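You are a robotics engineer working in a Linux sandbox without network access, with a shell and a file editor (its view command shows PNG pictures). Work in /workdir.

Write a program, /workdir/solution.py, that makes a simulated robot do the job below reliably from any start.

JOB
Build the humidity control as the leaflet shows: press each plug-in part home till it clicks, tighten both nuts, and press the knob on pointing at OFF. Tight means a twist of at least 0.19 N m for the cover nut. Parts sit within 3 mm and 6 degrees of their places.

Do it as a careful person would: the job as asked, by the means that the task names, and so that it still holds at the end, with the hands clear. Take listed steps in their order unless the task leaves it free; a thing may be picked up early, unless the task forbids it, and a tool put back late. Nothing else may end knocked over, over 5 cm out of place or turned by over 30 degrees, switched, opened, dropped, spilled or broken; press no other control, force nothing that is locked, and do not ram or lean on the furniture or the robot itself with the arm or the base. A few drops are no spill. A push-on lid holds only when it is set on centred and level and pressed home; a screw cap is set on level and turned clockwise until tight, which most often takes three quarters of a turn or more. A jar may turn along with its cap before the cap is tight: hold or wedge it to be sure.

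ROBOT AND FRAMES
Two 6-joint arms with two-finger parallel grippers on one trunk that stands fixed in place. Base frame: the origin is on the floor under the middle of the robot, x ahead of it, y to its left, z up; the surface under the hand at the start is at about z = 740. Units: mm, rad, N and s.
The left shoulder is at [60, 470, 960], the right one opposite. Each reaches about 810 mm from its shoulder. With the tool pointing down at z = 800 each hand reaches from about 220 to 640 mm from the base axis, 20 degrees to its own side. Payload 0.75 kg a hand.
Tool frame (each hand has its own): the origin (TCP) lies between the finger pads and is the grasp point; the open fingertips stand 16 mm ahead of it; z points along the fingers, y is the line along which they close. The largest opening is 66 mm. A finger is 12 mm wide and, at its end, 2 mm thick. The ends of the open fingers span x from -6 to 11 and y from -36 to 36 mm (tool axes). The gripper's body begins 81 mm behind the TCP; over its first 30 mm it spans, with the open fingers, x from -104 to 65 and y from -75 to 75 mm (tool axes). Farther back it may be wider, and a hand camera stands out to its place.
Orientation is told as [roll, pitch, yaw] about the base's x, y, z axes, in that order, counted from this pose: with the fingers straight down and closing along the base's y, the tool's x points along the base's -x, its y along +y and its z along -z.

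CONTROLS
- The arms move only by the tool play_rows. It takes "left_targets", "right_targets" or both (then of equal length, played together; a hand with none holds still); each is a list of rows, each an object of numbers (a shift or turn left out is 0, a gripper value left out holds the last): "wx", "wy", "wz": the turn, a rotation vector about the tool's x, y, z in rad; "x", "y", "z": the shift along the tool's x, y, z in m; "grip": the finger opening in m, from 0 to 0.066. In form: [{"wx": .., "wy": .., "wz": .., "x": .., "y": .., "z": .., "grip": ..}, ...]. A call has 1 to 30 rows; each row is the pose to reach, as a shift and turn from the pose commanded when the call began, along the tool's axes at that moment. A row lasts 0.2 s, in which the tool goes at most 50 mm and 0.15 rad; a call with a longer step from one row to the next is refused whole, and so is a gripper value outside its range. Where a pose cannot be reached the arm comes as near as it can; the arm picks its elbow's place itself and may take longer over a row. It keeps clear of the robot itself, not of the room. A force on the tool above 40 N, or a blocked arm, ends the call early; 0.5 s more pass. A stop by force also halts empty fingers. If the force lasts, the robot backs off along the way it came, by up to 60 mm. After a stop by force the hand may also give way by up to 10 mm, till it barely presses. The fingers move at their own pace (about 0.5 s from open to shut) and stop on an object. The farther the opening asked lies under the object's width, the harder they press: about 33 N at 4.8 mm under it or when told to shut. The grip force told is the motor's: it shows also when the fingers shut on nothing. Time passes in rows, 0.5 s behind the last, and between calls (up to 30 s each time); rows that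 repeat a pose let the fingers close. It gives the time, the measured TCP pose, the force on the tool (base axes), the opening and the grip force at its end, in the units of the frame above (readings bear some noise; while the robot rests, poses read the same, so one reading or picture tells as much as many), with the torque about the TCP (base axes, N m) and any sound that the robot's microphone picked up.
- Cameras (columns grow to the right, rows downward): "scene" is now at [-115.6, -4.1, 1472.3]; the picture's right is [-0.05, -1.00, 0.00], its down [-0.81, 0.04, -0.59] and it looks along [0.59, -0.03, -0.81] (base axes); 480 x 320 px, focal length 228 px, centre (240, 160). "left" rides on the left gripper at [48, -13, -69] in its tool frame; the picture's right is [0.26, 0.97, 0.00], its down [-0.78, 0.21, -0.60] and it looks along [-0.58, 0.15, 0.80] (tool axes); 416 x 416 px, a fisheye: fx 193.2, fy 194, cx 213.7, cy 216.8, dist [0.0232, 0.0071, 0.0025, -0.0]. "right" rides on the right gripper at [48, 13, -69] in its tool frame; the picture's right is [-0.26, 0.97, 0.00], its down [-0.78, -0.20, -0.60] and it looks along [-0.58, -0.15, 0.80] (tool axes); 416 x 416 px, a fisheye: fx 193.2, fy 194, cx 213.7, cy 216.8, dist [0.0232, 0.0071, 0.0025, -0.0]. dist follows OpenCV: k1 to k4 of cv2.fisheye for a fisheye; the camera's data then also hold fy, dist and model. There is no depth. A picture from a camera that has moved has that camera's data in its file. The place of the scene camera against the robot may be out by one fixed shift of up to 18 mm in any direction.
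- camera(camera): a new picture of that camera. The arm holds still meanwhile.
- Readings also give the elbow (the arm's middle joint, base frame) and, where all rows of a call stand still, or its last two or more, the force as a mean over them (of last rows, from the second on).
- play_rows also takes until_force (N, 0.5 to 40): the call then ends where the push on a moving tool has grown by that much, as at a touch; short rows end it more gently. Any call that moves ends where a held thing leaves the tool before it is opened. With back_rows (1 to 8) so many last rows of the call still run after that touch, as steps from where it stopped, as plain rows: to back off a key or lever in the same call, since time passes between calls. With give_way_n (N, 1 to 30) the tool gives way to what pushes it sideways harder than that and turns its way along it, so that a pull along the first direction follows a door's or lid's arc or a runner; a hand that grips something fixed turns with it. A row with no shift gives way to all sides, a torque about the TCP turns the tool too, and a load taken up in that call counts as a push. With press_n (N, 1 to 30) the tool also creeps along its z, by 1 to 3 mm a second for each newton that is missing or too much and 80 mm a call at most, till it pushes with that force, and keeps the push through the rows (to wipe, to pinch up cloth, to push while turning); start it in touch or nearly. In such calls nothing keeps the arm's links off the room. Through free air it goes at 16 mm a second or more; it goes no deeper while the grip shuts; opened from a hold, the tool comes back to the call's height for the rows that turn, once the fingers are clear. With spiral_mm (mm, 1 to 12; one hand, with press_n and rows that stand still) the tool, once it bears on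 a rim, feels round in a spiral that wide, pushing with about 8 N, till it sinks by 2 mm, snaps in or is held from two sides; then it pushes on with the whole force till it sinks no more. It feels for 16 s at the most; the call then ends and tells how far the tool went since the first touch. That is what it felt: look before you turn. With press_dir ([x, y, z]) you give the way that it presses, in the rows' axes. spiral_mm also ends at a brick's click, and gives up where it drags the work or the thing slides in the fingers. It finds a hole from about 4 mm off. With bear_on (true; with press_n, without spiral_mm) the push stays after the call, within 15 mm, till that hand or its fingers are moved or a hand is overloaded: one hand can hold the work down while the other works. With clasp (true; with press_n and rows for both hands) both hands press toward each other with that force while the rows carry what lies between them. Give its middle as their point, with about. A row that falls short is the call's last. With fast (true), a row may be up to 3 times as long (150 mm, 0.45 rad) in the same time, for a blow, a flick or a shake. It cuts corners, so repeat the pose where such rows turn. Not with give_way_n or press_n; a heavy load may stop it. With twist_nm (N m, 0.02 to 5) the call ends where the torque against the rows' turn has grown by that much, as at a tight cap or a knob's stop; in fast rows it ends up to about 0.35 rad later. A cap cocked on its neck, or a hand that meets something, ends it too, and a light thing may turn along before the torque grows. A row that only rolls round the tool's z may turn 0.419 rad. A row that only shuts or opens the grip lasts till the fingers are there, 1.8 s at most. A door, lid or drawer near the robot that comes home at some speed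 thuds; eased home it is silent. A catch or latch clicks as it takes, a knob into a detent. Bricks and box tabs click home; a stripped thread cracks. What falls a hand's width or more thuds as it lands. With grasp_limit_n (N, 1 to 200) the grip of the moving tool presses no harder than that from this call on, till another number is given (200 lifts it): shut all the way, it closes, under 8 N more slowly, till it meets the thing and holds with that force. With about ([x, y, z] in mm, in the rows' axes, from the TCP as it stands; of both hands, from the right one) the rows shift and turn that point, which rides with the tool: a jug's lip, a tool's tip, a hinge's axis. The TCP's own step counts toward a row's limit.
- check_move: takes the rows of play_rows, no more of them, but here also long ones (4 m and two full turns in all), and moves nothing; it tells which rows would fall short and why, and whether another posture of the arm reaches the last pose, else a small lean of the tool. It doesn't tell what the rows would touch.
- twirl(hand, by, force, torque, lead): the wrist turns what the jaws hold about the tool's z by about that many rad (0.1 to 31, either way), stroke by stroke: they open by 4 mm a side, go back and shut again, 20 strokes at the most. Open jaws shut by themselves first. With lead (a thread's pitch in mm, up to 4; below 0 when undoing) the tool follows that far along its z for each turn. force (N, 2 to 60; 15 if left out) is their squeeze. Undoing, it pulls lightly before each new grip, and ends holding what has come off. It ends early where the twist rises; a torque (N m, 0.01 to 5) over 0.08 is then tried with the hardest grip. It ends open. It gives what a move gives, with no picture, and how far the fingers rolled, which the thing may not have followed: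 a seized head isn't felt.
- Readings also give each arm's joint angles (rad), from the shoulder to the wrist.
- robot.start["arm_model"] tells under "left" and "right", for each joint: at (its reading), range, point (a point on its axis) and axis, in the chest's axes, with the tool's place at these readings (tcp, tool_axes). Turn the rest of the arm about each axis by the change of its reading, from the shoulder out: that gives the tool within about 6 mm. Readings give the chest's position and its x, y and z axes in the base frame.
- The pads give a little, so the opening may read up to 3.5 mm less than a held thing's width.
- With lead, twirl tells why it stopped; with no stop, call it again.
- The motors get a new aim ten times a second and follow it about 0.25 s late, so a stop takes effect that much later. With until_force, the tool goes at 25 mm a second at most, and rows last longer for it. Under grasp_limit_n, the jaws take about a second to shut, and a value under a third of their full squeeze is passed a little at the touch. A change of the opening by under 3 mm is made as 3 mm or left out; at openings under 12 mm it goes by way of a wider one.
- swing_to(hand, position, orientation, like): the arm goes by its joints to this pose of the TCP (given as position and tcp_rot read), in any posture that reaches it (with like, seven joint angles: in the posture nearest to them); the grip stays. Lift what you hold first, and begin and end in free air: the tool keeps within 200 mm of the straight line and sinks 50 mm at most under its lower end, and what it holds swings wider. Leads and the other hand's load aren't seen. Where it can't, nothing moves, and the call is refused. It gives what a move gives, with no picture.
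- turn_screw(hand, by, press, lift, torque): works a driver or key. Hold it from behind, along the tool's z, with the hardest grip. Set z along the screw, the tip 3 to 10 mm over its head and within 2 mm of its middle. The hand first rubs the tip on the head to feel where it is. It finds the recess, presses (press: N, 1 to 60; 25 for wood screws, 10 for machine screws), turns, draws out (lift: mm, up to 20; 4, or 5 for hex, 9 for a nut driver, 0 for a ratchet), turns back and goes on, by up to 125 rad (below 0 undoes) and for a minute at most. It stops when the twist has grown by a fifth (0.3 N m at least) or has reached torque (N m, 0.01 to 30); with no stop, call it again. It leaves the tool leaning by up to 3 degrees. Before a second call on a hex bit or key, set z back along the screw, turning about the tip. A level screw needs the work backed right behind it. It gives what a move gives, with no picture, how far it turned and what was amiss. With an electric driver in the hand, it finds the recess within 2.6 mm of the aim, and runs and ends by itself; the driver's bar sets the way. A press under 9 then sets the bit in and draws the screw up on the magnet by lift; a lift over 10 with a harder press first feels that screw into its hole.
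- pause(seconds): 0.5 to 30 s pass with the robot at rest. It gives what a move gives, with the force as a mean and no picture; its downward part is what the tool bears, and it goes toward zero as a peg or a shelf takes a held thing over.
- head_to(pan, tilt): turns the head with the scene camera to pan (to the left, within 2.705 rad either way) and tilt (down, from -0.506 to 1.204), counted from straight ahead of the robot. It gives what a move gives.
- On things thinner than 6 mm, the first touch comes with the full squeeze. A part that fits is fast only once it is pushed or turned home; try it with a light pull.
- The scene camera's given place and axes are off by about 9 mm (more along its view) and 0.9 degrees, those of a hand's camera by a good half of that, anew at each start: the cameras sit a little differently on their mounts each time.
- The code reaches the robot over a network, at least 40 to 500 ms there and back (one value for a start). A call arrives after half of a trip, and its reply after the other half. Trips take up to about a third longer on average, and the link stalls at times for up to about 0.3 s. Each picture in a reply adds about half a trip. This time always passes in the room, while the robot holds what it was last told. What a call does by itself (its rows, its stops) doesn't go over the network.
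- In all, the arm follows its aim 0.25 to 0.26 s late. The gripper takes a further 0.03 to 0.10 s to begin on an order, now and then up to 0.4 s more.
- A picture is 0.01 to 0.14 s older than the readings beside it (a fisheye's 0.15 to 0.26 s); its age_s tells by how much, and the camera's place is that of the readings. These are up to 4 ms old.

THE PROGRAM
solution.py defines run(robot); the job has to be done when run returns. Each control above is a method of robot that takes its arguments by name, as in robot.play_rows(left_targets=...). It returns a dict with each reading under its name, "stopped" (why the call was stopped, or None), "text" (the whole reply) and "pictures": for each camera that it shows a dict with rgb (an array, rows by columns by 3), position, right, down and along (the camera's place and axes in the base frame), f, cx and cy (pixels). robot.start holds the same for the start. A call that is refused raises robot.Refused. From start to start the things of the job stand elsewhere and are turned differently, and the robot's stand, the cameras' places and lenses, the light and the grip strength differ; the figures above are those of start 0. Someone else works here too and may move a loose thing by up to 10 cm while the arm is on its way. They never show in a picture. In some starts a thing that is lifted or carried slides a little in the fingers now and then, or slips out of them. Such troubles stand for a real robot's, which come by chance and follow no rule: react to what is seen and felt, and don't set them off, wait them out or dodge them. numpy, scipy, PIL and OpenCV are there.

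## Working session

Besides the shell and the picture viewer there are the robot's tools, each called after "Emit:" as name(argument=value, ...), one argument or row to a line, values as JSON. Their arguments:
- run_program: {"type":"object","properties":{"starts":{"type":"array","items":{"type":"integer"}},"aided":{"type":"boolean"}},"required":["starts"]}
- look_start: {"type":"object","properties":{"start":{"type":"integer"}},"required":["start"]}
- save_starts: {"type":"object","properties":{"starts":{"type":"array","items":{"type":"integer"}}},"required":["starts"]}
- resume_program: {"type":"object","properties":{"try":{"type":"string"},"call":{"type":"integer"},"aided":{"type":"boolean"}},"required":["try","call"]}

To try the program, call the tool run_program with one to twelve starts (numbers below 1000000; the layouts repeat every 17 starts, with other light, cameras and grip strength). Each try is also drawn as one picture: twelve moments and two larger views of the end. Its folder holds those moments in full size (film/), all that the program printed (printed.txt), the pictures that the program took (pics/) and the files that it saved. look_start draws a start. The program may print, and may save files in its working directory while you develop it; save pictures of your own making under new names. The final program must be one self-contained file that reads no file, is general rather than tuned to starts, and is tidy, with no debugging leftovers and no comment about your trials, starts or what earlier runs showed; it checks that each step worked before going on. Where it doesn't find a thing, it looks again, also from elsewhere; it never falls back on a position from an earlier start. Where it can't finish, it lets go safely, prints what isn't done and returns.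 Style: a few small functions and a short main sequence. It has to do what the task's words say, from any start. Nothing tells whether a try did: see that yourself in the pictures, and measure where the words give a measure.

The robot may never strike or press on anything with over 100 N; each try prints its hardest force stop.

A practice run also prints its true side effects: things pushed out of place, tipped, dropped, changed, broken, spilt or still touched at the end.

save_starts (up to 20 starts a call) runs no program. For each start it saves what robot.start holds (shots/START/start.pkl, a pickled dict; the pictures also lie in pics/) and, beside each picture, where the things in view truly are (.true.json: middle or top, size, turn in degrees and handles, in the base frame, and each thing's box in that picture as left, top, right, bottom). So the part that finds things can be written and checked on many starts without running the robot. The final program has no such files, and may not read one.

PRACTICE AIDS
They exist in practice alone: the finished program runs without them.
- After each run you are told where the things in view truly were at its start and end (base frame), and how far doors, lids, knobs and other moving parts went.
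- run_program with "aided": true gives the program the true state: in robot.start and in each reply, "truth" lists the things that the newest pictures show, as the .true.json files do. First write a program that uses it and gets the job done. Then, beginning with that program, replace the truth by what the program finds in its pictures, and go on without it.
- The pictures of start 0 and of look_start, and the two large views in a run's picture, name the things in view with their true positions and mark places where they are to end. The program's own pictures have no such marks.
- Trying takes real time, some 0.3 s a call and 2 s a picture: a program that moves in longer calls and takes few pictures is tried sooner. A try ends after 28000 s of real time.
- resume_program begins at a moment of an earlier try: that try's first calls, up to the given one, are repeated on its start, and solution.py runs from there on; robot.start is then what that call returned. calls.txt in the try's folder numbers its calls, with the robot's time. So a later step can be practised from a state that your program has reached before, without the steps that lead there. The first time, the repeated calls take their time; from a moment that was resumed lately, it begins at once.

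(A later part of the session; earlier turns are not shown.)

```bash
cd /workdir; cat src/g_plan.py src/i_bench.py
```

```text
# ---------------------------------------------------------------- planning where a hand can go

MARGINS, CROWDING = (0, 1, 2, 3.5, 6, 10), np.array([np.inf, 6, 2.5, 1, 0.4, 0.1, 0])
TAKE_GAP, RELEASE_GAP, SAFE_LEVEL, REGRASP_COST = 9, 5, 105, 5


class Relief:
    """The heights of things seen from above, a cell a millimetre, grown by each of the margins."""
    CORNER, CELLS = np.array([-400, -640]), np.array([800, 1280])

    def __init__(self, things):
        self.heights = np.full(self.CELLS, -500, np.float32)
        solids = [apply(at, corners) for shape, at in things for corners, _ in shape.solids]
        for corners in sorted(solids, key=lambda points: points[:, 2].max()):
            outline = cv2.convexHull(np.int32((corners[:, :2] - self.CORNER)[:, ::-1] * 8))
            cv2.fillConvexPoly(self.heights, outline, corners[:, 2].max(), shift=3)
        self.trimmed = cv2.erode(self.heights, np.ones((3, 3)))
        brushes = [np.uint8(np.hypot(*np.mgrid[-10:11, -10:11]) <= margin) for margin in MARGINS]
        self.layers = np.dstack([cv2.dilate(self.heights, b) + 0.4 * m for b, m in zip(brushes, MARGINS)])

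    def cells(self, points):
        return tuple(np.moveaxis(np.clip(np.int32(points[..., :2] - self.CORNER + 0.5), 0, self.CELLS - 1), -1, 0))

    def crowding(self, points):
        """A cost for each cloud of points that grows as it nears something, and is infinite if it touches."""
        return CROWDING[(points[..., 2:] > self.layers[self.cells(points)]).all(-2).sum(-1)]

    def free_spots(self):
        """The roomiest place on the kit board in each of several bands across it."""
        room = cv2.distanceTransform(np.uint8(self.heights < 0.5) & np.uint8(self.heights > -0.5), cv2.DIST_L2, 5)
        x, y = np.mgrid[-135:91:5, -350:351:5].reshape(2, -1)
        room = room[self.cells(np.c_[x, y])]
        best = [np.argmax(room * (np.abs(y - band) <= 50) * (1 + (x < -40))) for band in range(-300, 301, 100)]
        return [(x[i], y[i]) for i in best + [np.argmax(room * (y < 0))]]


class Hand:
    """Points all over a gripper."""

    def __init__(self, camera):
        wedges, knuckles = finger_solids(0)
        self.palm = palm_solids(camera)
        groups = [(skin(wedges[k:k + 1], 2.5), side) for k, side in enumerate((-1, 1))]
        groups += [(skin(knuckles[k::2], 6), side) for k, side in enumerate((-1, 1))] + [(skin(self.palm, 9), 0)]
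        self.points = np.vstack([points for points, _ in groups])
        self.sides = np.concatenate([np.full(len(points), side) for points, side in groups])
        self.bulk = skin(self.palm, 100)
        self.hull = self.cloud(66)[ConvexHull(self.cloud(66)).vertices]

    def cloud(self, openings):
        return self.points + (np.asarray(openings)[..., None] * self.sides / 2)[..., None] * Y

    def lowest(self, tools):
        return (tools[..., 2, :3] @ self.hull.T).min(-1) + tools[..., 2, 3]


def tilt(tools):
    return np.degrees(np.arccos(np.clip(-tools[..., 2, 2], -1, 1)))


def leaning(bearings, tilts):
    """Tool axes for every bearing and tilt (degrees) with the fingers closing level, the camera below and above."""
    axes = about(Z, np.radians(bearings))[:, None, None] @ about(Y, np.pi - np.radians(tilts))[:, None]
    return (axes @ about(Z, [0, np.pi])).reshape(-1, 3, 3)


def near_body(arm, joints):
    """Whether the hand would meet the beam in front of the robot, or the foot of an arm."""
    x, y, z = apply(forward(arm.sign, joints), arm.hand.bulk).T
    return np.any((x < 174) & (z < 838) | (x < 150) & (z < 960) & (np.abs(y) > 380), 0)


def posture_cost(arm, tools, floor=TABLE_TOP, rise=50):
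    """A cost for each tool pose, and the way up from it, that grows near the ends of the joints' ranges."""
    cost = np.full(tools.shape[:-2], np.inf)
    likely = (tilt(tools) < 81) & (arm.hand.lowest(tools) > floor)
    tools, rise = tools[likely], np.broadcast_to(rise, cost.shape)[likely]
    joints = arm.model.joints(tools)
    margin = np.minimum(slack(joints), 3 * slack(arm.model.joints(shifted(tools, rise[:, None] * Z))))
    near = (margin > 0) & (tools[:, 0, 3] < 0)
    margin[near] *= ~near_body(arm, joints[near])
    cost[likely] = np.where(margin > 0.012, 0.05 / np.maximum(margin, 0.012) + (tilt(tools) / 55) ** 4, np.inf)
    return cost


def resting_places(part, relief):
    """Poses in which the part could be put down for another grasp, and how unsteady each is."""
    yaws = about(Z, np.radians(np.arange(0, 360, 30 if part.small else 15)))
    poses, costs = [], []
    for rest in part.rests:
        extent = np.abs(rest) @ part.size
        for x, y in relief.free_spots():
            places = part.resting(yaws @ rest, x, y, 0)
            room = relief.crowding(apply(shifted(places, 4.2 * Z), part.skin))
            poses += list(places[room < 0.5])
            costs += list(room[room < 0.5] + 2 * max(extent[2] / extent[:2].min() - 1, 0) ** 2)
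    return np.reshape(poses, (-1, 4, 4)), np.array(costs)


def plan(arms, part, relief, goals):
    """The next move on the cheapest way to a goal: arm, grasp, opening, the pose to carry the part to, and
    whether that is a goal. If an arm holds the part, the way begins with that hold."""
    holder = next((arm for arm in arms if arm.load is part), None)
    ways = np.concatenate([part.grasps, [inverse(holder.hold)]]) if holder else part.grasps
    widths, way_costs = np.r_[part.widths, holder.opening if holder else []], np.r_[part.costs, [0] * bool(holder)]
    if not part.small and not holder:
        own = Relief([(part.shape, np.eye(4))])
        way_costs = way_costs + [own.crowding(apply(way, arms[0].hand.cloud(width + TAKE_GAP))) for way, width in zip(ways, widths)]
    skews = np.array([0, -10, 10, -20, 20, -30, 30] if len(part.twins) == 2 and not holder else [0])
    starts = np.array([twisted(part.pose, np.r_[0, 0, 0, 0, 0, np.radians(skew)], part.centre) for skew in skews])
    places, place_costs = resting_places(part, relief)
    states = np.concatenate([starts, goals, places])
    first_goal, first_place = len(starts), len(starts) + len(goals)
    gaps = np.r_[TAKE_GAP + 0.4 * np.abs(skews), [RELEASE_GAP] * len(goals), [TAKE_GAP] * len(places)]
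    tools = states[:, None] @ ways
    floors = np.where(np.arange(len(states)) < first_place, TABLE_TOP, 0.5)[:, None]
    rises = np.r_[[45] * len(starts), [part.rise] * len(goals), [45] * len(places)][:, None]
    costs = np.stack([posture_cost(arm, tools, floors, rises) + way_costs for arm in arms], 1)
    costs[:first_goal] += (skews[:, None, None] / 10) ** 2 * 1.5 + (tools[:first_goal, None, :, 2, 1] / 0.5) ** 4
    checked = np.zeros(len(states), bool)
    if holder:
        costs[0], checked[0] = np.inf, True
        costs[0, arms.index(holder), -1] = 0
        costs[1:, 1 - arms.index(holder), -1] = np.inf
    while True:
        route = cheapest_route(costs.reshape(len(states), -1), first_goal, first_place, place_costs + REGRASP_COST)
        fresh = [state for state, _ in route if not checked[state]]
        if not fresh:
            break
        for arm, row in zip(arms, costs[fresh[0]]):
            open_to = np.flatnonzero(np.isfinite(row))
            for some in np.array_split(open_to, 1 + len(open_to) // 40):
                row[some] += relief.crowding(apply(tools[fresh[0], some], arm.hand.cloud(widths[some] + gaps[fresh[0]])))
        checked[fresh[0]] = True
    (start, action), (end, _) = route[:2]
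    arm, way = divmod(action, len(ways))
    return (arms[arm], inverse(part.pose) @ tools[start, way], widths[way] + gaps[start], states[end], end < first_place)


def cheapest_route(costs, first_goal, first_place, place_costs):
    """(state, grasp) pairs from a start to a goal, where costs[state, grasp] is paid at both ends of each move."""
    to_go = np.full((5, len(costs)), np.inf)
    to_go[:, first_goal:first_place] = 0
    holding = [(costs + to_go[0, :, None]).min(0)]
    for stops in range(1, len(to_go)):
        to_go[stops, first_place:] = (costs[first_place:] + holding[-1]).min(1) + place_costs
        holding.append((costs + to_go[stops, :, None]).min(0))
    state = (costs[:first_goal] + holding[-1]).min(1).argmin()
    if not np.isfinite(costs[state] + holding[-1]).any():
        raise Setback("no way was found to take it there")
    route = []
    for stops in reversed(range(len(to_go))):
        route.append((state, (costs[state] + holding[stops]).argmin()))
        state = (costs[:, route[-1][1]] + to_go[stops]).argmin()
        if state < first_place:
            return route + [(state, None)]


# ---------------------------------------------------------------- what is known of the work, and looking at it

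def find_kit(picture):
    """The kit board's rough pose in the robot's frame, from the head's picture."""
    view, step, level = View(picture), 5, 752
    x, y = np.mgrid[200:900:step, -750:750:step]
    rgb = view.colours(view.project(np.stack([x, y, np.full(x.shape, level)], -1)))
    warmth = (rgb[..., 0] - rgb[..., 2]) / (rgb.max(-1) + 10)
    wood = np.clip((warmth - 0.18) * 10, -1, 1) * (rgb.max(-1) > 70)
    u, v = np.mgrid[-230:231:step, -440:441:step]
    found = []
    for yaw in np.radians(np.arange(-12, 13, 2)):
        outside = np.maximum(np.abs(u * np.cos(yaw) + v * np.sin(yaw)) - BOARD_SIZE[0] / 2,
                             np.abs(v * np.cos(yaw) - u * np.sin(yaw)) - BOARD_SIZE[1] / 2)
        rim = np.float32(-np.clip(outside / step, -1, 1) * np.clip(6 - np.abs(outside) / step, 0, 1))
        scores = cv2.filter2D(wood, -1, rim, borderType=cv2.BORDER_CONSTANT)
        found.append((scores.max(), x.flat[scores.argmax()], y.flat[scores.argmax()], yaw))
    _, x, y, yaw = max(found)
    return pose((x, y, level), turn(Z * yaw))


def in_frame(axes, information):
    both = np.kron(np.eye(2), axes)
    return both @ information @ both.T


class Bench:
    """The arms, the parts and what has been seen of them."""

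    def __init__(self, robot):
        kit = find_kit(robot.start["pictures"]["scene"])
        self.robot, self.arms = robot, [Arm(robot, name, kit) for name in ("left", "right")]
        self.pcb, self.plug_ins, self.cover, self.nuts, self.knob = all_parts()
        self.case = Part("case", case_shape(), WHITE, (None, None, None), [(0, 0, 0)], 1, None)
        self.case.pose, self.case.fitted, self.pcb.pose = pose(CASE_PLACE), True, pose(STAND_PLACE)
        self.parts = [self.case, self.pcb, *self.plug_ins, self.cover, *self.nuts, self.knob]
        for arm in self.arms:
            self.place_view(arm, robot.start["pictures"][arm.name], fingers=True)
            arm.resume()

    def things(self, *without):
        """(shape, pose) pairs of the kit board, the table and the parts that lie about or are fitted."""
        without += tuple(arm.load for arm in self.arms)
        return [(KIT, np.eye(4)), (TABLE, np.eye(4))] + [
            (part.shape, part.pose) for part in self.parts if part.pose is not None and part not in without]

    def relief(self, *without):
        return Relief(self.things(*without) + [(WALLS, np.eye(4))])

    def look(self, arm, fingers=False):
        return self.place_view(arm, self.robot.camera(camera=arm.name)["pictures"][arm.name], fingers)

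    def place_view(self, arm, picture, fingers):
        """Work out from where a hand's picture was taken, and so where that hand truly is."""
        view = View(picture)
        arm.refine(view.camera @ inverse(arm.seat), 0.01)
        wedges, knuckles = finger_solids(arm.opening)
        if fingers:
            view.camera, view.riders = arm.model.mount, [(Shape(knuckles, 50), inverse(arm.model.mount))]
            fit = locate(view, [(Shape(wedges), np.eye(4))], [], spread(4, 0.4), 24, 6)
            if fit.score > 0.45:
                arm.model.learn(np.full(6, np.nan), view.camera, fit.information)
        view.camera, prior = arm.model.expect(arm.joints)
        view.riders = [(Shape(wedges + knuckles, 50), inverse(arm.model.mount))]
        if arm.load:
            view.riders.append((arm.load.shape, inverse(arm.model.mount) @ arm.hold))
            prior = np.linalg.inv(np.linalg.inv(prior) + np.linalg.inv(spread(0.8, 0.2)) * (not arm.load.small))
        marks = [part for part in (self.case, self.pcb, self.cover)
                 if part.pose is not None and part is not arm.load and (part.fitted or part is self.pcb)]
        kit, *others = self.things(*marks)
        mm, rad = np.sqrt(np.diag(np.linalg.inv(prior))).reshape(2, 3).max(1)
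        reach = float(np.clip(500 * (mm / max(view.camera[2, 3], 80) + rad), 5, 32))
        fit = locate(view, [kit] + [(part.shape, part.pose) for part in marks], others, prior, reach, 1 + int(reach) // 3)
        view.placed = fit.score > 0.45 and fit.count > 150
        if view.placed and not (arm.load and not arm.load.small):
            arm.model.learn(arm.joints, view.camera, fit.information)
        arm.drift = view.camera @ inverse(arm.model.tool(arm.joints) @ arm.model.mount)
        return view

    def refit(self, part, views, prior, reach=6):
        """Sharpen a part's pose from views; returns how well its edges were seen there."""
        fit = Fit(views, [(part.shape, part.pose)], self.things(part), prior, reach, part.centre, 1.5 if part.small else 2.5)
        if fit.score > 0.45:
            part.pose, part.information = fit.pose, fit.information + prior
        return fit.score

    def confirm(self, part, view):
        prior = np.linalg.inv(np.linalg.inv(part.information) + np.linalg.inv(spread((2, 2, 0.2), (0.3, 0.3, 3))))
        view.score = self.refit(part, [view], prior, 12)
        if view.score < 0.45:
            raise Setback(f"the {part.name} is not where it was")

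    def check_hold(self, arm):
        """Look how the hand holds its load, which may have slid; returns the view."""
        part = arm.load
        if arm.opening < arm.width - 2.5:
            raise Setback(f"the {part.name} slipped out")
        view = self.look(arm)
        view.riders.pop()
        fits = [Fit([view], [(part.shape, arm.tool @ arm.first_hold)], self.things(),
                    in_frame(arm.tool[:3, :3], spread((mm, 0.5, mm), (1, degrees, 1))), reach, apply(arm.tool, 10 * Z), 2)
                for mm, degrees, reach in ((0.6, 1.5, 6), (3, 6, 24))]
        slid = int(fits[1].score > fits[0].score + 0.1)
        view.hold_score = [round(f.score, 2) for f in fits]
        if fits[slid].score > 0.4:
            arm.hold = inverse(arm.tool) @ fits[slid].pose
            arm.first_hold = arm.hold if slid else arm.first_hold
        part.pose = arm.tool @ arm.hold
        return view

    # -------- going places

    def outline(self, arm, tools):
        """The outermost points of the hand and its load."""
        return apply(tools, np.vstack([arm.hand.hull] + ([apply(arm.hold, arm.load.shape.corners)] if arm.load else [])))

    def ascent(self, arm, tool, level):
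        """Joint angles from a pose straight up till all of the hand is over that level, or as far as it reaches."""
        rise = max(level - self.outline(arm, tool)[:, 2].min(), 0)
        joints = arm.joints_for(shifted(tool, np.linspace(0, rise, 2 + int(rise / 25))[:, None] * Z))
        return list(joints[np.cumprod(np.r_[True, slack(joints[1:]) > -0.1]) > 0].clip(LOWEST - 0.1, HIGHEST))

    def crossing(self, arm, start, end):
        """Joint angles between two postures, with the arm raised and drawn in as far as it takes to clear the work."""
        joints = np.array([start] + arm.between(start, end, 30))
        for _ in range(60):
            outline = self.outline(arm, arm.model.tool(joints))
            joints[:, 1] -= 0.02 * (outline[..., 2].min(1) < SAFE_LEVEL - 10)
            joints[:, 2] += 0.02 * ((outline[..., 0] - 0.2 * outline[..., 2]).max(1) > LEAFLET_FROM - 25)
        return list(joints)

    def level_crossing(self, arm, tool):
        """Joint angles that carry a large load to a pose without tipping it."""
        start, relief, routes = arm.tool @ arm.hold, self.relief(), []
        twist, share = difference(tool @ arm.hold, start), np.linspace(0, 1, 21)[1:, None]
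        inward = unit(apply(arm.model.base, (60, -470 * arm.sign, 752)) - start[:3, 3])
        long_way = twist[3:] - 2 * np.pi * unit(twist[3:])
        for spin, bow, rise, lag in itertools.product((twist[3:], long_way), (0, 50, 100, 150), (0, 25, 50, 75), (1, 2)):
            places = start[:3, 3] + share ** lag * twist[:3] + np.sqrt(4 * share * (1 - share)) * (bow * inward + rise * Z)
            loads = pose(places, turn(share * spin) @ start[:3, :3])
            joints = arm.joints_for(loads @ inverse(arm.hold))
            steps = np.diff([arm.joints, *joints], axis=0)
            if np.abs(steps).max() < 0.8 and tilt(loads @ pose(axes=turn(X * np.pi))).max() < 15:
                room = np.minimum(slack(joints) + 0.08, 0.3) * ~near_body(arm, joints)
                crowding = relief.crowding(apply(loads, arm.load.skin[::3]))
                cost = np.sum(0.2 / np.maximum(room, 1e-9) + 10 * crowding) + 5 * np.sum(steps ** 2) + (bow + rise) / 50
                routes.append((cost, list(joints)))
        cost, route = min(routes, key=lambda option: option[0], default=(np.inf, None))
        if cost > 1000:
            raise Setback(f"no way was found to carry the {arm.load.name}")
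        return route

    def travel(self, arm, tool, grip=None):
        """Go up, across and down to a pose; the fingers take the new opening on the way."""
        for other in self.arms:
            if other is not arm:
                self.park(other)
        if arm.load and not arm.load.small:
            arm.sweep(self.level_crossing(arm, tool), 25)
        else:
            up, down = self.ascent(arm, arm.tool, SAFE_LEVEL), self.ascent(arm, tool, SAFE_LEVEL)[::-1]
            if distance(arm.model.tool(up[-1]), arm.tool)[0] > 3:
                arm.sweep(up[1:], 25)
            arm.sweep(self.crossing(arm, up[-1], down[0]) + down[1:-1], 36, grip)
        arm.drift = np.eye(4)
        arm.step(tool, 15)

    def is_parked(self, arm):
        return np.abs(arm.joints - PARKED).max() < 0.1

    def park(self, arm):
        if not self.is_parked(arm):
            up = self.ascent(arm, arm.tool, SAFE_LEVEL + 30)
            arm.sweep(up[1:] + self.crossing(arm, up[-1], PARKED))

    def viewpoint(self, arm, target, along, apart):
        """A cost and a tool pose from which the camera sees the target from about this direction and distance."""
        axes = leaning(np.arange(0, 360, 15), (0, 10, 20, 30, 40, 50))
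        tools = pose(target - axes @ (arm.seat[:3, 3] + Z * apart), axes)
        costs = posture_cost(arm, tools, SAFE_LEVEL - 15) + 20 * (1 - axes[:, :, 2] @ unit(np.array(along)))
        costs += 0.2 * np.abs(arm.model.joints(tools) - arm.joints).max(1)
        costs[apply(tools, arm.hand.hull)[..., 0].max(1) > LEAFLET_FROM - 15] = np.inf
        return costs.min(), tools[costs.argmin()]

    def survey(self):
        """Views of the whole kit board, from which the arms also learn how they differ from their readings."""
        views = []
        for arm in self.arms:
            side = -arm.sign
            for k, (x, y, forward_lean, inward_lean) in enumerate(SURVEY):
                _, tool = self.viewpoint(arm, np.array([x, side * y, 0]), (forward_lean, -side * inward_lean, -1), 240)
                self.travel(arm, tool, (66, 40, 66, 20)[k % 4])
                views.append(self.look(arm, fingers=k < 4))
        return [view for view in views if view.placed]

    # -------- finding parts

    def recognise(self, parts, views):
        """Give each of the parts the pose in which the views show it, if they do."""
        novelties = [Novelty(view, self.things(*parts)) for view in views]
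        for part in parts:
            fits, part.pose = detect(part, novelties, self.things(part)), None
            if fits and fits[0].score > 0.5 and fits[0].merit > 0.65:
                part.pose, part.information = fits[0].pose, fits[0].information
            for novelty in novelties:
                novelty.maps.clear()
                if part.pose is not None:
                    novelty.claim(part)

    def find_all(self):
        """Survey the kit board and find every part that is not fitted."""
        views = self.survey()
        if not self.pcb.fitted:
            self.pcb.information = spread(0.5, 0.3)
            self.refit(self.pcb, views, spread((2, 2, 0.1), (0.05, 0.05, 1)))
        loose = [part for part in (self.knob, *self.plug_ins, *self.nuts) if not part.fitted]
        for part in loose:
            part.pose = None
        if not self.cover.fitted:
            self.recognise([self.cover], views)
        self.recognise(loose, views)

    def views_of(self, place, count):
        """Pictures of a place from different sides."""
        views = []
        for side in (0.45 * X, -0.25 * X + 0.45 * Y, -0.25 * X - 0.45 * Y)[:count]:
            options = [(*self.viewpoint(arm, place, side - Z, 215), arm) for arm in self.arms]
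            _, tool, arm = min(options, key=lambda option: option[0] + 3 * self.is_parked(option[2]))
            self.travel(arm, tool, 66)
            views.append(self.look(arm))
        return [view for view in views if view.placed]

    def find(self, part, near):
        """Look for a part round where it was last, and then everywhere."""
        if near is not None:
            self.recognise([part], self.views_of(near * (1, 1, 0), 3))
        if part.pose is None:
            self.find_all()
        if part.pose is None:
            raise Setback(f"the {part.name} is nowhere to be seen")


PARKED = np.array([0, -0.57, 2.26, 0, 1.45, 0])
SURVEY = [(-100, 60, 0.3, 0.3), (-110, 200, -0.3, 0), (-110, 350, 0, 0.4), (-100, 330, 0.6, -0.2), (80, 360, 0.3, 0.3),
          (80, 150, 0.3, 0.2), (-60, 160, 0.2, -0.4)]
```

```bash
cd /workdir; cat src/h_search.py src/d_kinematics.py
```

```text
# ---------------------------------------------------------------- finding a part in pictures

STRONG_COLOURS = (RED, PURPLE, GREEN, ORANGE, BLUE, YELLOW, BRASS)


class Novelty:
    """Where a view shows a colour that the known things do not explain."""

    def __init__(self, view, things):
        self.view, self.maps = view, {}
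        rows, columns = view.rgb.shape[:2]
        pixels = np.mgrid[0.5:columns:2, 0.5:rows:2].T.reshape(-1, 2)
        depth, colour, _, owner = view.cast(things, pixels)
        depth = np.where(view.shows(pixels) & (owner < len(things)), np.minimum(depth, 2000), 0)
        places = view.camera[:3, 3] + view.rays(pixels) * depth[:, None]
        known = (depth > 0) & (owner >= 0) & (np.abs(places[:, 0]) < LEAFLET_FROM)
        self.depth = self._enlarged(depth)
        wood = self._enlarged(known & np.all(colour == WOOD, 1)) > 0
        self.gain = np.median(view.smooth[wood], 0) / WOOD
        codes, index = np.unique(np.int32(view.smooth / 3) @ (1, 100, 10000), return_inverse=True)
        self.palette, self.index = 3 * (codes[:, None] // (1, 100, 10000) % 100) + 1.5, index.reshape(rows, columns)
        self.expected = np.full((rows, columns), 9, np.float32)
        areas = [(tone, known & np.all(colour == tone, 1)) for tone in np.unique(colour[known], axis=0)]
        for tone, area in areas + [(tone, ~known) for tone in (WHITE, GREY, SLATE, TABLE_GREY)]:
            area = cv2.dilate(self._enlarged(area), np.ones((3, 3))) > 0
            self.expected[area] = np.minimum(self.expected[area], self.mismatch(tone, 1)[self.index[area]])
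        rival = np.min([self.mismatch(tone) for tone in STRONG_COLOURS + (WHITE, GREY)], 0) + 3.5
        self.expected = np.minimum(self.expected, rival[self.index])

    def mismatch(self, colour, sheen=3):
        """How far each tone of the view is from a colour in any light, shade or sheen, in steps that can just be told."""
        shade = 0.3 * 1.075 ** np.arange(33 if tuple(colour) in (BRASS, STEEL) else 22)[:, None]
        warm = np.array([1.1, 1, 0.86]) ** np.clip((0.85 - shade) * 3, 0, 1.5)
        tones = [colour * shade, colour * shade * warm] + [colour * shade[9:20] + 15 * k for k in range(1, sheen + 1)]
        tones, seen = (np.float32(np.log(a + 40)) for a in (np.minimum(np.vstack(tones) * self.gain, 255), self.palette))
        tones, seen = (a - 0.7 * a.mean(1, keepdims=True) for a in (tones, seen))
        squares = (np.sum(tones ** 2, 1)[:, None] - 2 * tones @ seen.T).min(0) + np.sum(seen ** 2, 1)
        return np.sqrt(np.maximum(squares, 0)) / 0.025

    def _enlarged(self, values):
        return np.float32(values).reshape(len(self.view.rgb) // 2, -1).repeat(2, 0).repeat(2, 1)

    def claim(self, part):
        """Leave out what a part that has been found covers."""
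        outline = cv2.convexHull(np.int32(self.view.project(apply(part.pose, part.shape.corners))))
        cv2.fillConvexPoly(self.depth, outline, 0)

    def evidence(self, colour, pixels, distances):
        """For (1) and against (-1) there being something of that colour at these pixels; 0 where it is hidden."""
        if colour not in self.maps:
            lead = self.expected - self.mismatch(colour)[self.index]
            self.maps[colour] = np.int8(np.clip(lead * 50, -100, 100))
        column, row = np.moveaxis(np.clip(np.int32(pixels + 0.5), 0, np.array(self.depth.shape[::-1]) - 1), -1, 0)
        seen = self.depth[row, column] > distances - 5
        return self.maps[colour][row, column] * seen / 100, seen

    def at(self, colour, points):
        return self.evidence(colour, self.view.project(points), np.linalg.norm(points - self.view.camera[:3, 3], axis=-1))

    def covered(self, part, poses):
        """The evidence summed over the part's outline (mm2) in each of some neighbouring poses."""
        middle = apply(poses, part.middle).mean(0)
        sight = middle - self.view.camera[:3, 3]
        pixel = self.view.project(middle)
        lens = np.c_[(self.view.project(middle + np.eye(3)) - pixel), unit(sight)]
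        origins, axes = np.float32((poses[:, :3, 3] - middle) @ lens), np.float32(poses[:, :3, :3].transpose(0, 2, 1) @ lens)
        total = 0
        for colour, points, areas in part.facets:
            placed = points @ axes + origins[:, None]
            if not part.small:
                placed[..., :2] = self.view.project(apply(poses, points)) - pixel
            evidence, _ = self.evidence(colour, placed[..., :2] + pixel, placed[..., 2] + np.linalg.norm(sight))
            total = total + np.sum(evidence * np.maximum(-axes[:, :, 2] @ areas.T, 0), 1)
        return total


def likely_places(part, novelties, ground, count):
    """Where the most of the part's colour shows from all sides."""
    x, y = np.mgrid[-236:216:4, -500:501:4]
    points = np.stack([x, y, 0 * x], -1).astype(float)
    points[..., 2] = ground.heights[ground.cells(points)] + 0.6 * part.size.min()
    found = np.array([[n.at(tuple(colour), points) for colour in part.shape.colours[:2]] for n in novelties])
    evidence, seen = np.maximum(found[:, 0], np.minimum(found[:, -1], 0)).sum(0)
    heat = cv2.GaussianBlur(evidence / (seen + 0.7), (0, 0), np.median(part.size) / 20)
    for _ in range(count):
        best = points.reshape(-1, 3)[heat.argmax()]
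        if heat.max() > 0.05:
            yield best
        heat[np.linalg.norm(points[..., :2] - best[:2], axis=-1) < part.size.max() * 0.7] = -1


def lying(part, axes, places, ground):
    """Poses with these axes and middles, lowered to the ground, and how far (mm) each would still topple."""
    arms = np.float32(part.skin[::1 + len(part.skin) // 200] - part.middle) @ np.float32(axes.transpose(0, 2, 1))
    gaps = arms[..., 2] - ground.trimmed[ground.cells(arms + places[:, None])]
    middles = np.c_[places[:, :2], -gaps.min(1)]
    gaps -= gaps.min(1, keepdims=True)
    sides = np.float32(about(Z, np.arange(8) * np.pi / 4)[:, 0])
    loose = np.max([np.where(arms @ side > -1, gaps, 99).min(1) for side in sides], 0)
    return pose(middles - axes @ part.middle, axes), loose


def likely_poses(part, novelties, ground, place, flat):
    """The best few distinct poses near a place by their outline, bred from many that lie flat, or that lean."""
    random, size = np.random.default_rng(0), np.median(part.size)
    axes = np.tile((about(Z, np.radians(np.arange(0, 360, 10)))[:, None] @ part.rests).reshape(-1, 3, 3), (10, 1, 1))
    axes = axes if flat else Rotation.random(2000, random_state=0).as_matrix()
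    places = place + random.normal(0, size / 6, (len(axes), 3))
    for scale in (1, 0.8, 0.6, 0.4, 0):
        poses, loose = lying(part, axes, places, ground)
        scores = outline_scores(part, novelties, poses) - 0.03 * loose
        best = distinct(part, poses[np.argsort(-scores)], 12 if scale else 4)
        brood = np.repeat(best, 50, 0)
        changes = random.normal(0, scale, (len(brood), 6)) * (np.arange(len(brood)) % 50 > 0)[:, None]
        axes = turn(0.2 * changes[:, 3:] * (Z if flat else 1)) @ brood[:, :3, :3]
        places = apply(brood, part.middle) + changes[:, :3] * size / 12
    return list(best)


def outline_scores(part, novelties, poses):
    area = np.sum([np.linalg.norm(areas, axis=1).sum() for _, _, areas in part.facets]) / 4
    return np.mean([novelty.covered(part, poses) for novelty in novelties], 0) / area


def distinct(part, poses, count):
    """The first few of the poses that are turned well apart."""
    chosen = []
    while len(poses) and len(chosen) < count:
        chosen.append(poses[0])
        traces = np.einsum("nij,kij->nk", poses[:, :3, :3], (poses[0] @ part.twins)[:, :3, :3]).max(1)
        poses = poses[(poses[:, :3, 2] @ poses[0, :3, 2] if part.round else (traces - 1) / 2) < np.cos(0.45)]
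    return np.array(chosen)


def pointing(at, views):
    """The knob's pose turned to where its white pointer shows."""
    poses = at @ pose(axes=about(Z, np.radians(np.arange(360))))
    line = apply(poses, [(x, y, KNOB_HEIGHT) for x in (-0.8, 0, 0.8) for y in range(6, 14)])
    facing = [view for view in views if at[:3, 2] @ unit(view.camera[:3, 3] - at[:3, 3]) > 0.3]
    brightness = sum(np.sqrt(view.colours(view.project(line)).sum(2)).mean(1) for view in facing)
    return poses[np.argmax(brightness)]


def sharpened(part, at, views, others, ground):
    """An edge fit from a rough pose; what lies about flat on level ground is taken to lie flat."""
    middle = apply(at, part.middle)
    prior = spread(2, 6) if part.small else spread(6, 3)
    fit = Fit(views, [(part.shape, at)], others, prior, 6 if part.small else 14, middle, 1.5 if part.small else 4)
    if part.name == "knob":
        fit.pose = pointing(fit.pose, views)
    lean = np.cross(fit.pose[:3, :3] @ part.face(fit.pose[2, :3]), Z)
    [flat], [loose] = lying(part, turn([lean]) @ fit.pose[:3, :3], apply(fit.pose, part.middle)[None], ground)
    if loose < 0.5 and np.linalg.norm(lean) < 0.25:
        flat_prior = spread((1.5, 1.5, 0.3), (0.3, 0.3, 5))
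        flat_fit = Fit(views, [(part.shape, flat)], others, flat_prior, 4, middle, 1.5 if part.small else 4)
        if flat_fit.score > fit.score - 0.05:
            fit, prior = flat_fit, flat_prior
    fit.information = fit.information + prior
    return fit


def detect(part, novelties, others, places=None):
    """Fits of the part to what is new in the views, the likeliest first."""
    ground, fits, least = Relief(others), [], -0.15
    for place in likely_places(part, novelties, ground, 3) if places is None else places:
        near = sorted((n for n in novelties if n.at(part.colour, place + 6 * Z)[1]),
                      key=lambda n: np.linalg.norm(n.view.camera[:3, 3] - place))[:5]
        for flat in (True, False)[:bool(near) + (bool(near) and part.small)]:
            for at in likely_poses(part, near, ground, place, flat):
                if outline_scores(part, near, at[None])[0] > least:
                    fit = sharpened(part, at, [n.view for n in near], others, ground)
                    fit.outline = outline_scores(part, near, fit.pose[None])[0]
                    fit.merit, fit.views = fit.score + 0.5 * fit.outline + 0.05 * flat, [n.view for n in near]
                    fits, least = fits + [fit], max(least, fit.outline - 0.3)
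    return sorted(fits, key=lambda fit: -fit.merit)


# ---------------------------------------------------------------- an arm's joints, and how it differs from its readings

UPPER_ARM, FOREARM, HAND, ELBOW_SET = 305.8, 300.0, 199.7, 0.1963
LOWEST = np.array([-3.054, -1.815, 0.36, -3.054, 0.2, -3.054])
HIGHEST = np.array([3.054, 1.2217, 3.107, 3.054, 2.199, 3.054])
STIFFNESS = np.array([100, 250, 290, 80, 80, 10])


def about(axis, angles):
    angles = np.asarray(angles)
    return turn(np.outer(angles, axis)).reshape(*angles.shape, 3, 3)


def forward(sign, joints):
    """Tool poses in the robot's frame for rows of joint angles; sign is 1 for the right arm, -1 for the left."""
    waist, shoulder, elbow, forearm, wrist, roll = np.moveaxis(joints, -1, 0)
    swung = about(Z, sign * waist)
    upper, lower = swung @ about(Y, shoulder + ELBOW_SET), swung @ about(Y, shoulder + elbow)
    axes = lower @ about(Z, sign * forearm) @ about(Y, wrist) @ about(Z, sign * roll)
    reach = UPPER_ARM * upper[..., 2] + FOREARM * lower[..., 2] + HAND * axes[..., 2]
    return pose(reach + (60, -470 * sign, 960), axes)


def backward(sign, tools):
    """Joint angles for tool poses in the robot's frame; out of reach, the elbow's angle is out of its range."""
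    axes = tools[..., :3, :3]
    x, y, z = np.moveaxis(tools[..., :3, 3] - HAND * axes[..., 2] - (60, -470 * sign, 960), -1, 0)
    span = np.sqrt(x * x + y * y + z * z)
    waist = np.arctan2(y, x)
    lift = np.arccos(np.clip((UPPER_ARM ** 2 + span ** 2 - FOREARM ** 2) / (2 * UPPER_ARM * span), -1, 1))
    bend = np.arccos(np.clip((span ** 2 - UPPER_ARM ** 2 - FOREARM ** 2) / (2 * UPPER_ARM * FOREARM), -1, 1))
    upper = np.arctan2(np.hypot(x, y), z) - lift
    cos, sin = np.cos(waist)[..., None], np.sin(waist)[..., None]
    out, side = cos * axes[..., 0, :] + sin * axes[..., 1, :], cos * axes[..., 1, :] - sin * axes[..., 0, :]
    cos, sin = np.cos(upper + bend)[..., None], np.sin(upper + bend)[..., None]
    below, along = cos * out - sin * axes[..., 2, :], sin * out + cos * axes[..., 2, :]
    return np.stack([sign * waist, upper - ELBOW_SET, bend + ELBOW_SET, sign * np.arctan2(side[..., 2], below[..., 2]),
                     np.arccos(np.clip(along[..., 2], -1, 1)), sign * np.arctan2(along[..., 1], -along[..., 0])], -1)


def jacobian(sign, joints):
    return difference(forward(sign, joints + 1e-5 * np.eye(6)), forward(sign, joints)).T / 1e-5


def slack(joints):
    """How far the joint nearest to an end of its range is from that end."""
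    return np.minimum(joints - LOWEST, HIGHEST - joints).min(-1)


class Calibration:
    """An arm's true place against the kit board, its joint offsets and its camera's seat, learnt from pictures."""

    def __init__(self, sign, base, mount):
        self.sign, self.given_base, self.given_mount = sign, base, mount
        self.prior = np.r_[25, 25, 8, 0.01, 0.01, 0.03, 0.01, 0.01, 0.015, 0.06, 0.04, 0.06,
                           5, 5, 5, 0.007, 0.007, 0.007] ** -2.0
        self.values, self.covariance = np.zeros(18), np.diag(1 / self.prior)
        self.sightings = []
        self.base, self.offsets, self.mount = self._unpack(self.values)

    def _unpack(self, values):
        return twisted(self.given_base, values[:6], np.zeros(3)), values[6:12], twisted(self.given_mount, values[12:])

    def tool(self, joints):
        return self.base @ forward(self.sign, joints + self.offsets)

    def joints(self, tools):
        return backward(self.sign, inverse(self.base) @ tools) - self.offsets

    def _cameras(self, values, joints):
        """Camera poses: against the kit board for a row of joint angles, against the fingers for a row of NaN."""
        base, offsets, mount = self._unpack(values)
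        tools = base @ forward(self.sign, np.nan_to_num(joints) + offsets)
        return np.where(np.isnan(joints[:, :1, None]), mount, tools @ mount)

    def _linear(self, joints):
        cameras = self._cameras(self.values, joints)
        nudged = [difference(self._cameras(self.values + 1e-5 * step, joints), cameras) for step in np.eye(18)]
        return cameras, np.stack(nudged, -1) / 1e-5

    def expect(self, joints):
        """The camera's pose at these joint angles, and the information matrix of that."""
        cameras, slopes = self._linear(joints[None])
        return cameras[0], np.linalg.inv(slopes[0] @ self.covariance @ slopes[0].T + np.linalg.inv(spread(0.5, 0.12)))

    def learn(self, joints, camera, information):
        trust = np.linalg.inv(np.linalg.inv(information + spread(100, 30)) + np.linalg.inv(spread(0.4, 0.1)))
        self.sightings.append((joints, camera, trust))
        joints, seen, trust = map(np.array, zip(*self.sightings))
        for first in (True, False, False):
            cameras, slopes = self._linear(joints)
            misses = difference(seen, cameras)
            weights = 1 / (1 + np.einsum("ni,nij,nj->n", misses, trust, misses) / 20)
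            weights[-1] = 1 if first else weights[-1]
            pulls = weights[:, None, None] * slopes.transpose(0, 2, 1) @ trust
            self.covariance = np.linalg.inv((pulls @ slopes).sum(0) + np.diag(self.prior))
            self.values = self.values + self.covariance @ (np.einsum("nki,ni->k", pulls, misses) - self.prior * self.values)
        self.base, self.offsets, self.mount = self._unpack(self.values)
```

```bash
cd /workdir; cat src/c_vision.py
```

```text
# ---------------------------------------------------------------- pictures, and fitting shapes to their edges

class View:
    """A picture with its lens, the camera's pose, and what hides parts of it (in the camera's frame)."""

    def __init__(self, picture):
        self.rgb = np.float32(picture["rgb"])
        self.smooth = cv2.GaussianBlur(self.rgb, (0, 0), 0.6)
        self.focal = np.array([picture["f"], picture.get("fy", picture["f"])])
        self.centre = np.array([picture["cx"], picture["cy"]])
        self.dist = picture["dist"] if picture.get("model") == "fisheye" else None
        axes = np.array([picture["right"], picture["down"], picture["along"]]).T
        self.camera = pose(picture["position"], Rotation.from_matrix(axes).as_matrix())
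        self.riders = []

    def _bulge(self, angle):
        return 1 + angle ** 2 * np.polyval(self.dist[::-1], angle ** 2)

    def project(self, points):
        local = apply(inverse(self.camera), points)
        if self.dist is None:
            scale = 1 / np.maximum(local[..., 2], 1e-3)
        else:
            radius = np.maximum(np.hypot(local[..., 0], local[..., 1]), 1e-9)
            angle = np.arctan2(radius, local[..., 2])
            scale = angle * self._bulge(angle) / radius
        return self.centre + self.focal * local[..., :2] * scale[..., None]

    def rays(self, pixels):
        flat = (pixels - self.centre) / self.focal
        if self.dist is None:
            return unit(np.c_[flat, np.ones(len(flat))]) @ self.camera[:3, :3].T
        angle = radius = np.maximum(np.linalg.norm(flat, axis=1), 1e-9)
        for _ in range(5):
            angle = radius / self._bulge(angle)
        return np.c_[flat * (np.sin(angle) / radius)[:, None], np.cos(angle)] @ self.camera[:3, :3].T

    def shows(self, pixels, border=4):
        inside = np.all((pixels > border) & (pixels < np.array(self.rgb.shape[1::-1]) - 1 - border), -1)
        if self.dist is not None:
            inside &= np.linalg.norm(pixels - self.centre, axis=-1) < LENS_CIRCLE - border
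        return inside

    def colours(self, pixels):
        return cv2.remap(self.smooth, np.float32(pixels), None, cv2.INTER_LINEAR, borderMode=cv2.BORDER_REPLICATE)

    def cast(self, things, pixels):
        things = things + [(shape, self.camera @ at) for shape, at in self.riders]
        return cast(things, self.camera[:3, 3], self.rays(pixels))


def lit(colour, normal):
    return colour * (0.5 + 0.5 * np.maximum(normal[:, 2:], -0.4))


def visible_edges(view, shape, at, others, spacing):
    """The edge points that should show: index, pixel, direction across, and the colour step to look for."""
    sight = shape.points - apply(inverse(at), view.camera[:3, 3])
    front_a, front_b = np.sum(sight * shape.normal_a, 1) < 0, np.sum(sight * shape.normal_b, 1) < 0
    index = np.flatnonzero(np.where(shape.rounded, front_a ^ front_b, front_a | front_b))
    pixels = view.project(apply(at, shape.points[index]))
    along = view.project(apply(at, shape.points[index] + shape.tangents[index])) - pixels
    keep = view.shows(pixels) & (shape.rank[index] * spacing < np.linalg.norm(along, axis=1))
    index, pixels, across = index[keep], pixels[keep], unit(along[keep]) @ [[0, 1], [-1, 0]]
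    probes = np.vstack([pixels + across * offset for offset in (-0.7, 0.7, 0)])
    depth, colour, normal, owner = (np.split(a, 3) for a in view.cast([(shape, at)] + others, probes))
    seen = depth[2] > np.linalg.norm(sight[index], axis=1) - 0.8
    seen &= np.all(np.isfinite(depth[:2]) | (not others), 0)
    before, after = (np.where(owner[k][:, None] < 0, BACKDROP, lit(colour[k], normal[k])) for k in (0, 1))
    same = np.all(colour[0] == colour[1], 1)
    seen &= ~same | (np.sum(normal[0] * normal[1], 1) < 0.8)
    either_way = same & (np.abs(normal[0][:, 2] - normal[1][:, 2]) < 0.4)
    mean = unit(before + after)
    step = after - before
    step = np.where(same[:, None], mean * np.where(np.sum(step * mean, 1, keepdims=True) < 0, -1, 1),
                    unit(step - 0.75 * mean * np.sum(step * mean, 1, keepdims=True)))
    return index[seen], pixels[seen], across[seen], step[seen], either_way[seen]


def edge_offsets(view, pixels, across, step, either_way, reach):
    """The three clearest colour steps across each edge point: how far off (px) and how clear (0 to 1)."""
    offsets = np.arange(-reach - 1, reach + 1.1, 0.5)
    line = pixels[:, None] + across[:, None] * offsets[:, None]
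    beside = (across @ [[0, 1], [-1, 0]])[:, None]
    profile = np.einsum("nsc,nc->ns", sum(view.colours(line + k * beside) for k in (-1, 0, 1)) / 3, step)
    slope = profile[:, 2:] - profile[:, :-2]
    slope = np.where(either_way[:, None], np.abs(slope), slope)
    left, middle, right = slope[:, :-2], slope[:, 1:-1], slope[:, 2:]
    peaks = np.where((middle > left) & (middle >= right) & view.shows(line[:, 2:-2], 2), np.maximum(middle, 0), 0)
    places = offsets[2:-2] + 0.25 * (right - left) / np.maximum(2 * middle - left - right, 1e-6)
    best = np.argsort(-peaks, 1)[:, :3 + int(reach) // 8]
    peaks = np.take_along_axis(peaks, best, 1)
    clear = peaks ** 2 / (peaks ** 2 + 3.0 ** 2 + 0.25 * peaks[:, :1] ** 2) * 1.25
    return np.where(peaks > 0, np.take_along_axis(places, best, 1), 0), clear


def edge_evidence(views, group, others, pivot, reach, spacing):
    """For the edge points of all views: their motion (px) per twist of the group, offsets and clearness."""
    found = []
    for view, (shape, at) in itertools.product(views, group):
        rest = others + [member for member in group if member[1] is not at]
        index, pixels, across, step, either_way = visible_edges(view, shape, at, rest, spacing)
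        if len(index):
            points = apply(at, shape.points[index])
            slide = np.stack([np.sum((view.project(points + 0.01 * axis) - pixels) * across, 1) / 0.01
                              for axis in (X, Y, Z)], 1)
            found.append((np.c_[slide, np.cross(points - pivot, slide)],
                          *edge_offsets(view, pixels, across, step, either_way, reach)))
    return [np.vstack(column) for column in zip(*found)]


def agreement(offsets, clear, moved, width):
    return clear * np.exp(-0.5 * ((offsets - moved[..., None]) / width) ** 2)


def best_guess(motion, offsets, clear, prior, drift, width):
    """The twist, of many drawn from the prior, under which most edge points fall on colour steps."""
    draws = np.random.default_rng(0).standard_normal((600, 6)) @ np.linalg.cholesky(np.linalg.inv(prior)).T
    draws[0] = drift
    some = slice(None, None, 1 + len(motion) // 400)
    votes = agreement(offsets[some], clear[some], (draws - drift) @ motion[some].T, width).max(2).sum(1)
    return draws[votes.argmax()] - drift


class Fit:
    """The small motion that best lays the edges of a group of (shape, pose) pairs on the views, and how well."""

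    def __init__(self, views, group, others, prior, reach, pivot, spacing=2.5):
        self.motion, self.score, self.count, self.information = np.eye(4), 0.0, 0, np.zeros((6, 6))
        drift = np.zeros(6)
        for r in [r for r in (reach, reach / 2, reach / 4, reach / 8) if r > 3.5] + [3, 2]:
            moved = [(shape, self.motion @ at) for shape, at in group]
            evidence = edge_evidence(views, moved, others, pivot + drift[:3], round(r), spacing)
            if not evidence:
                break
            twist = best_guess(*evidence, prior, drift, r / 5) if r == reach and r > 7 else np.zeros(6)
            twist = self._settle(*evidence, prior, drift, twist, np.geomspace(r / 2.5, max(r / 8, 0.6), 10))
            self.motion = twisted(self.motion, twist, pivot + drift[:3])
            drift = drift + twist
        self.pose = self.motion @ group[0][1]

    def _settle(self, motion, offsets, clear, prior, drift, twist, widths):
        for width in widths:
            moved = motion @ twist
            match = agreement(offsets, clear, moved, width)
            share = match / (match.sum(1, keepdims=True) + 0.3)
            trust = 1 / (max(width, 0.6) ** 2 * (1 + len(motion) / 150))
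            self.information = trust * (motion.T * share.sum(1)) @ motion
            pull = trust * motion.T @ np.sum(share * (offsets - moved[:, None]), 1)
            twist = twist + np.linalg.solve(self.information + prior, pull - prior @ (drift + twist))
        self.score, self.count = agreement(offsets, clear, motion @ twist, 0.8).max(1).mean(), len(motion)
        return twist


def locate(view, group, others, prior, reach, tries=1):
    """Set the view's camera to where the group's edges say it is."""
    expected, fits = view.camera, []
    draws = np.random.default_rng(1).multivariate_normal(np.zeros(6), np.linalg.inv(prior), tries)
    for draw in draws * (np.arange(tries) > 0)[:, None]:
        view.camera = twisted(expected, draw)
        fit = Fit([view], group, others, prior, reach, view.camera[:3, 3])
        fits.append((fit, inverse(fit.motion) @ view.camera))
        if fit.score > 0.6:
            break
    fit, camera = max(fits, key=lambda pair: pair[0].score)
    view.camera = camera if fit.score > 0.45 else expected
    return fit
```

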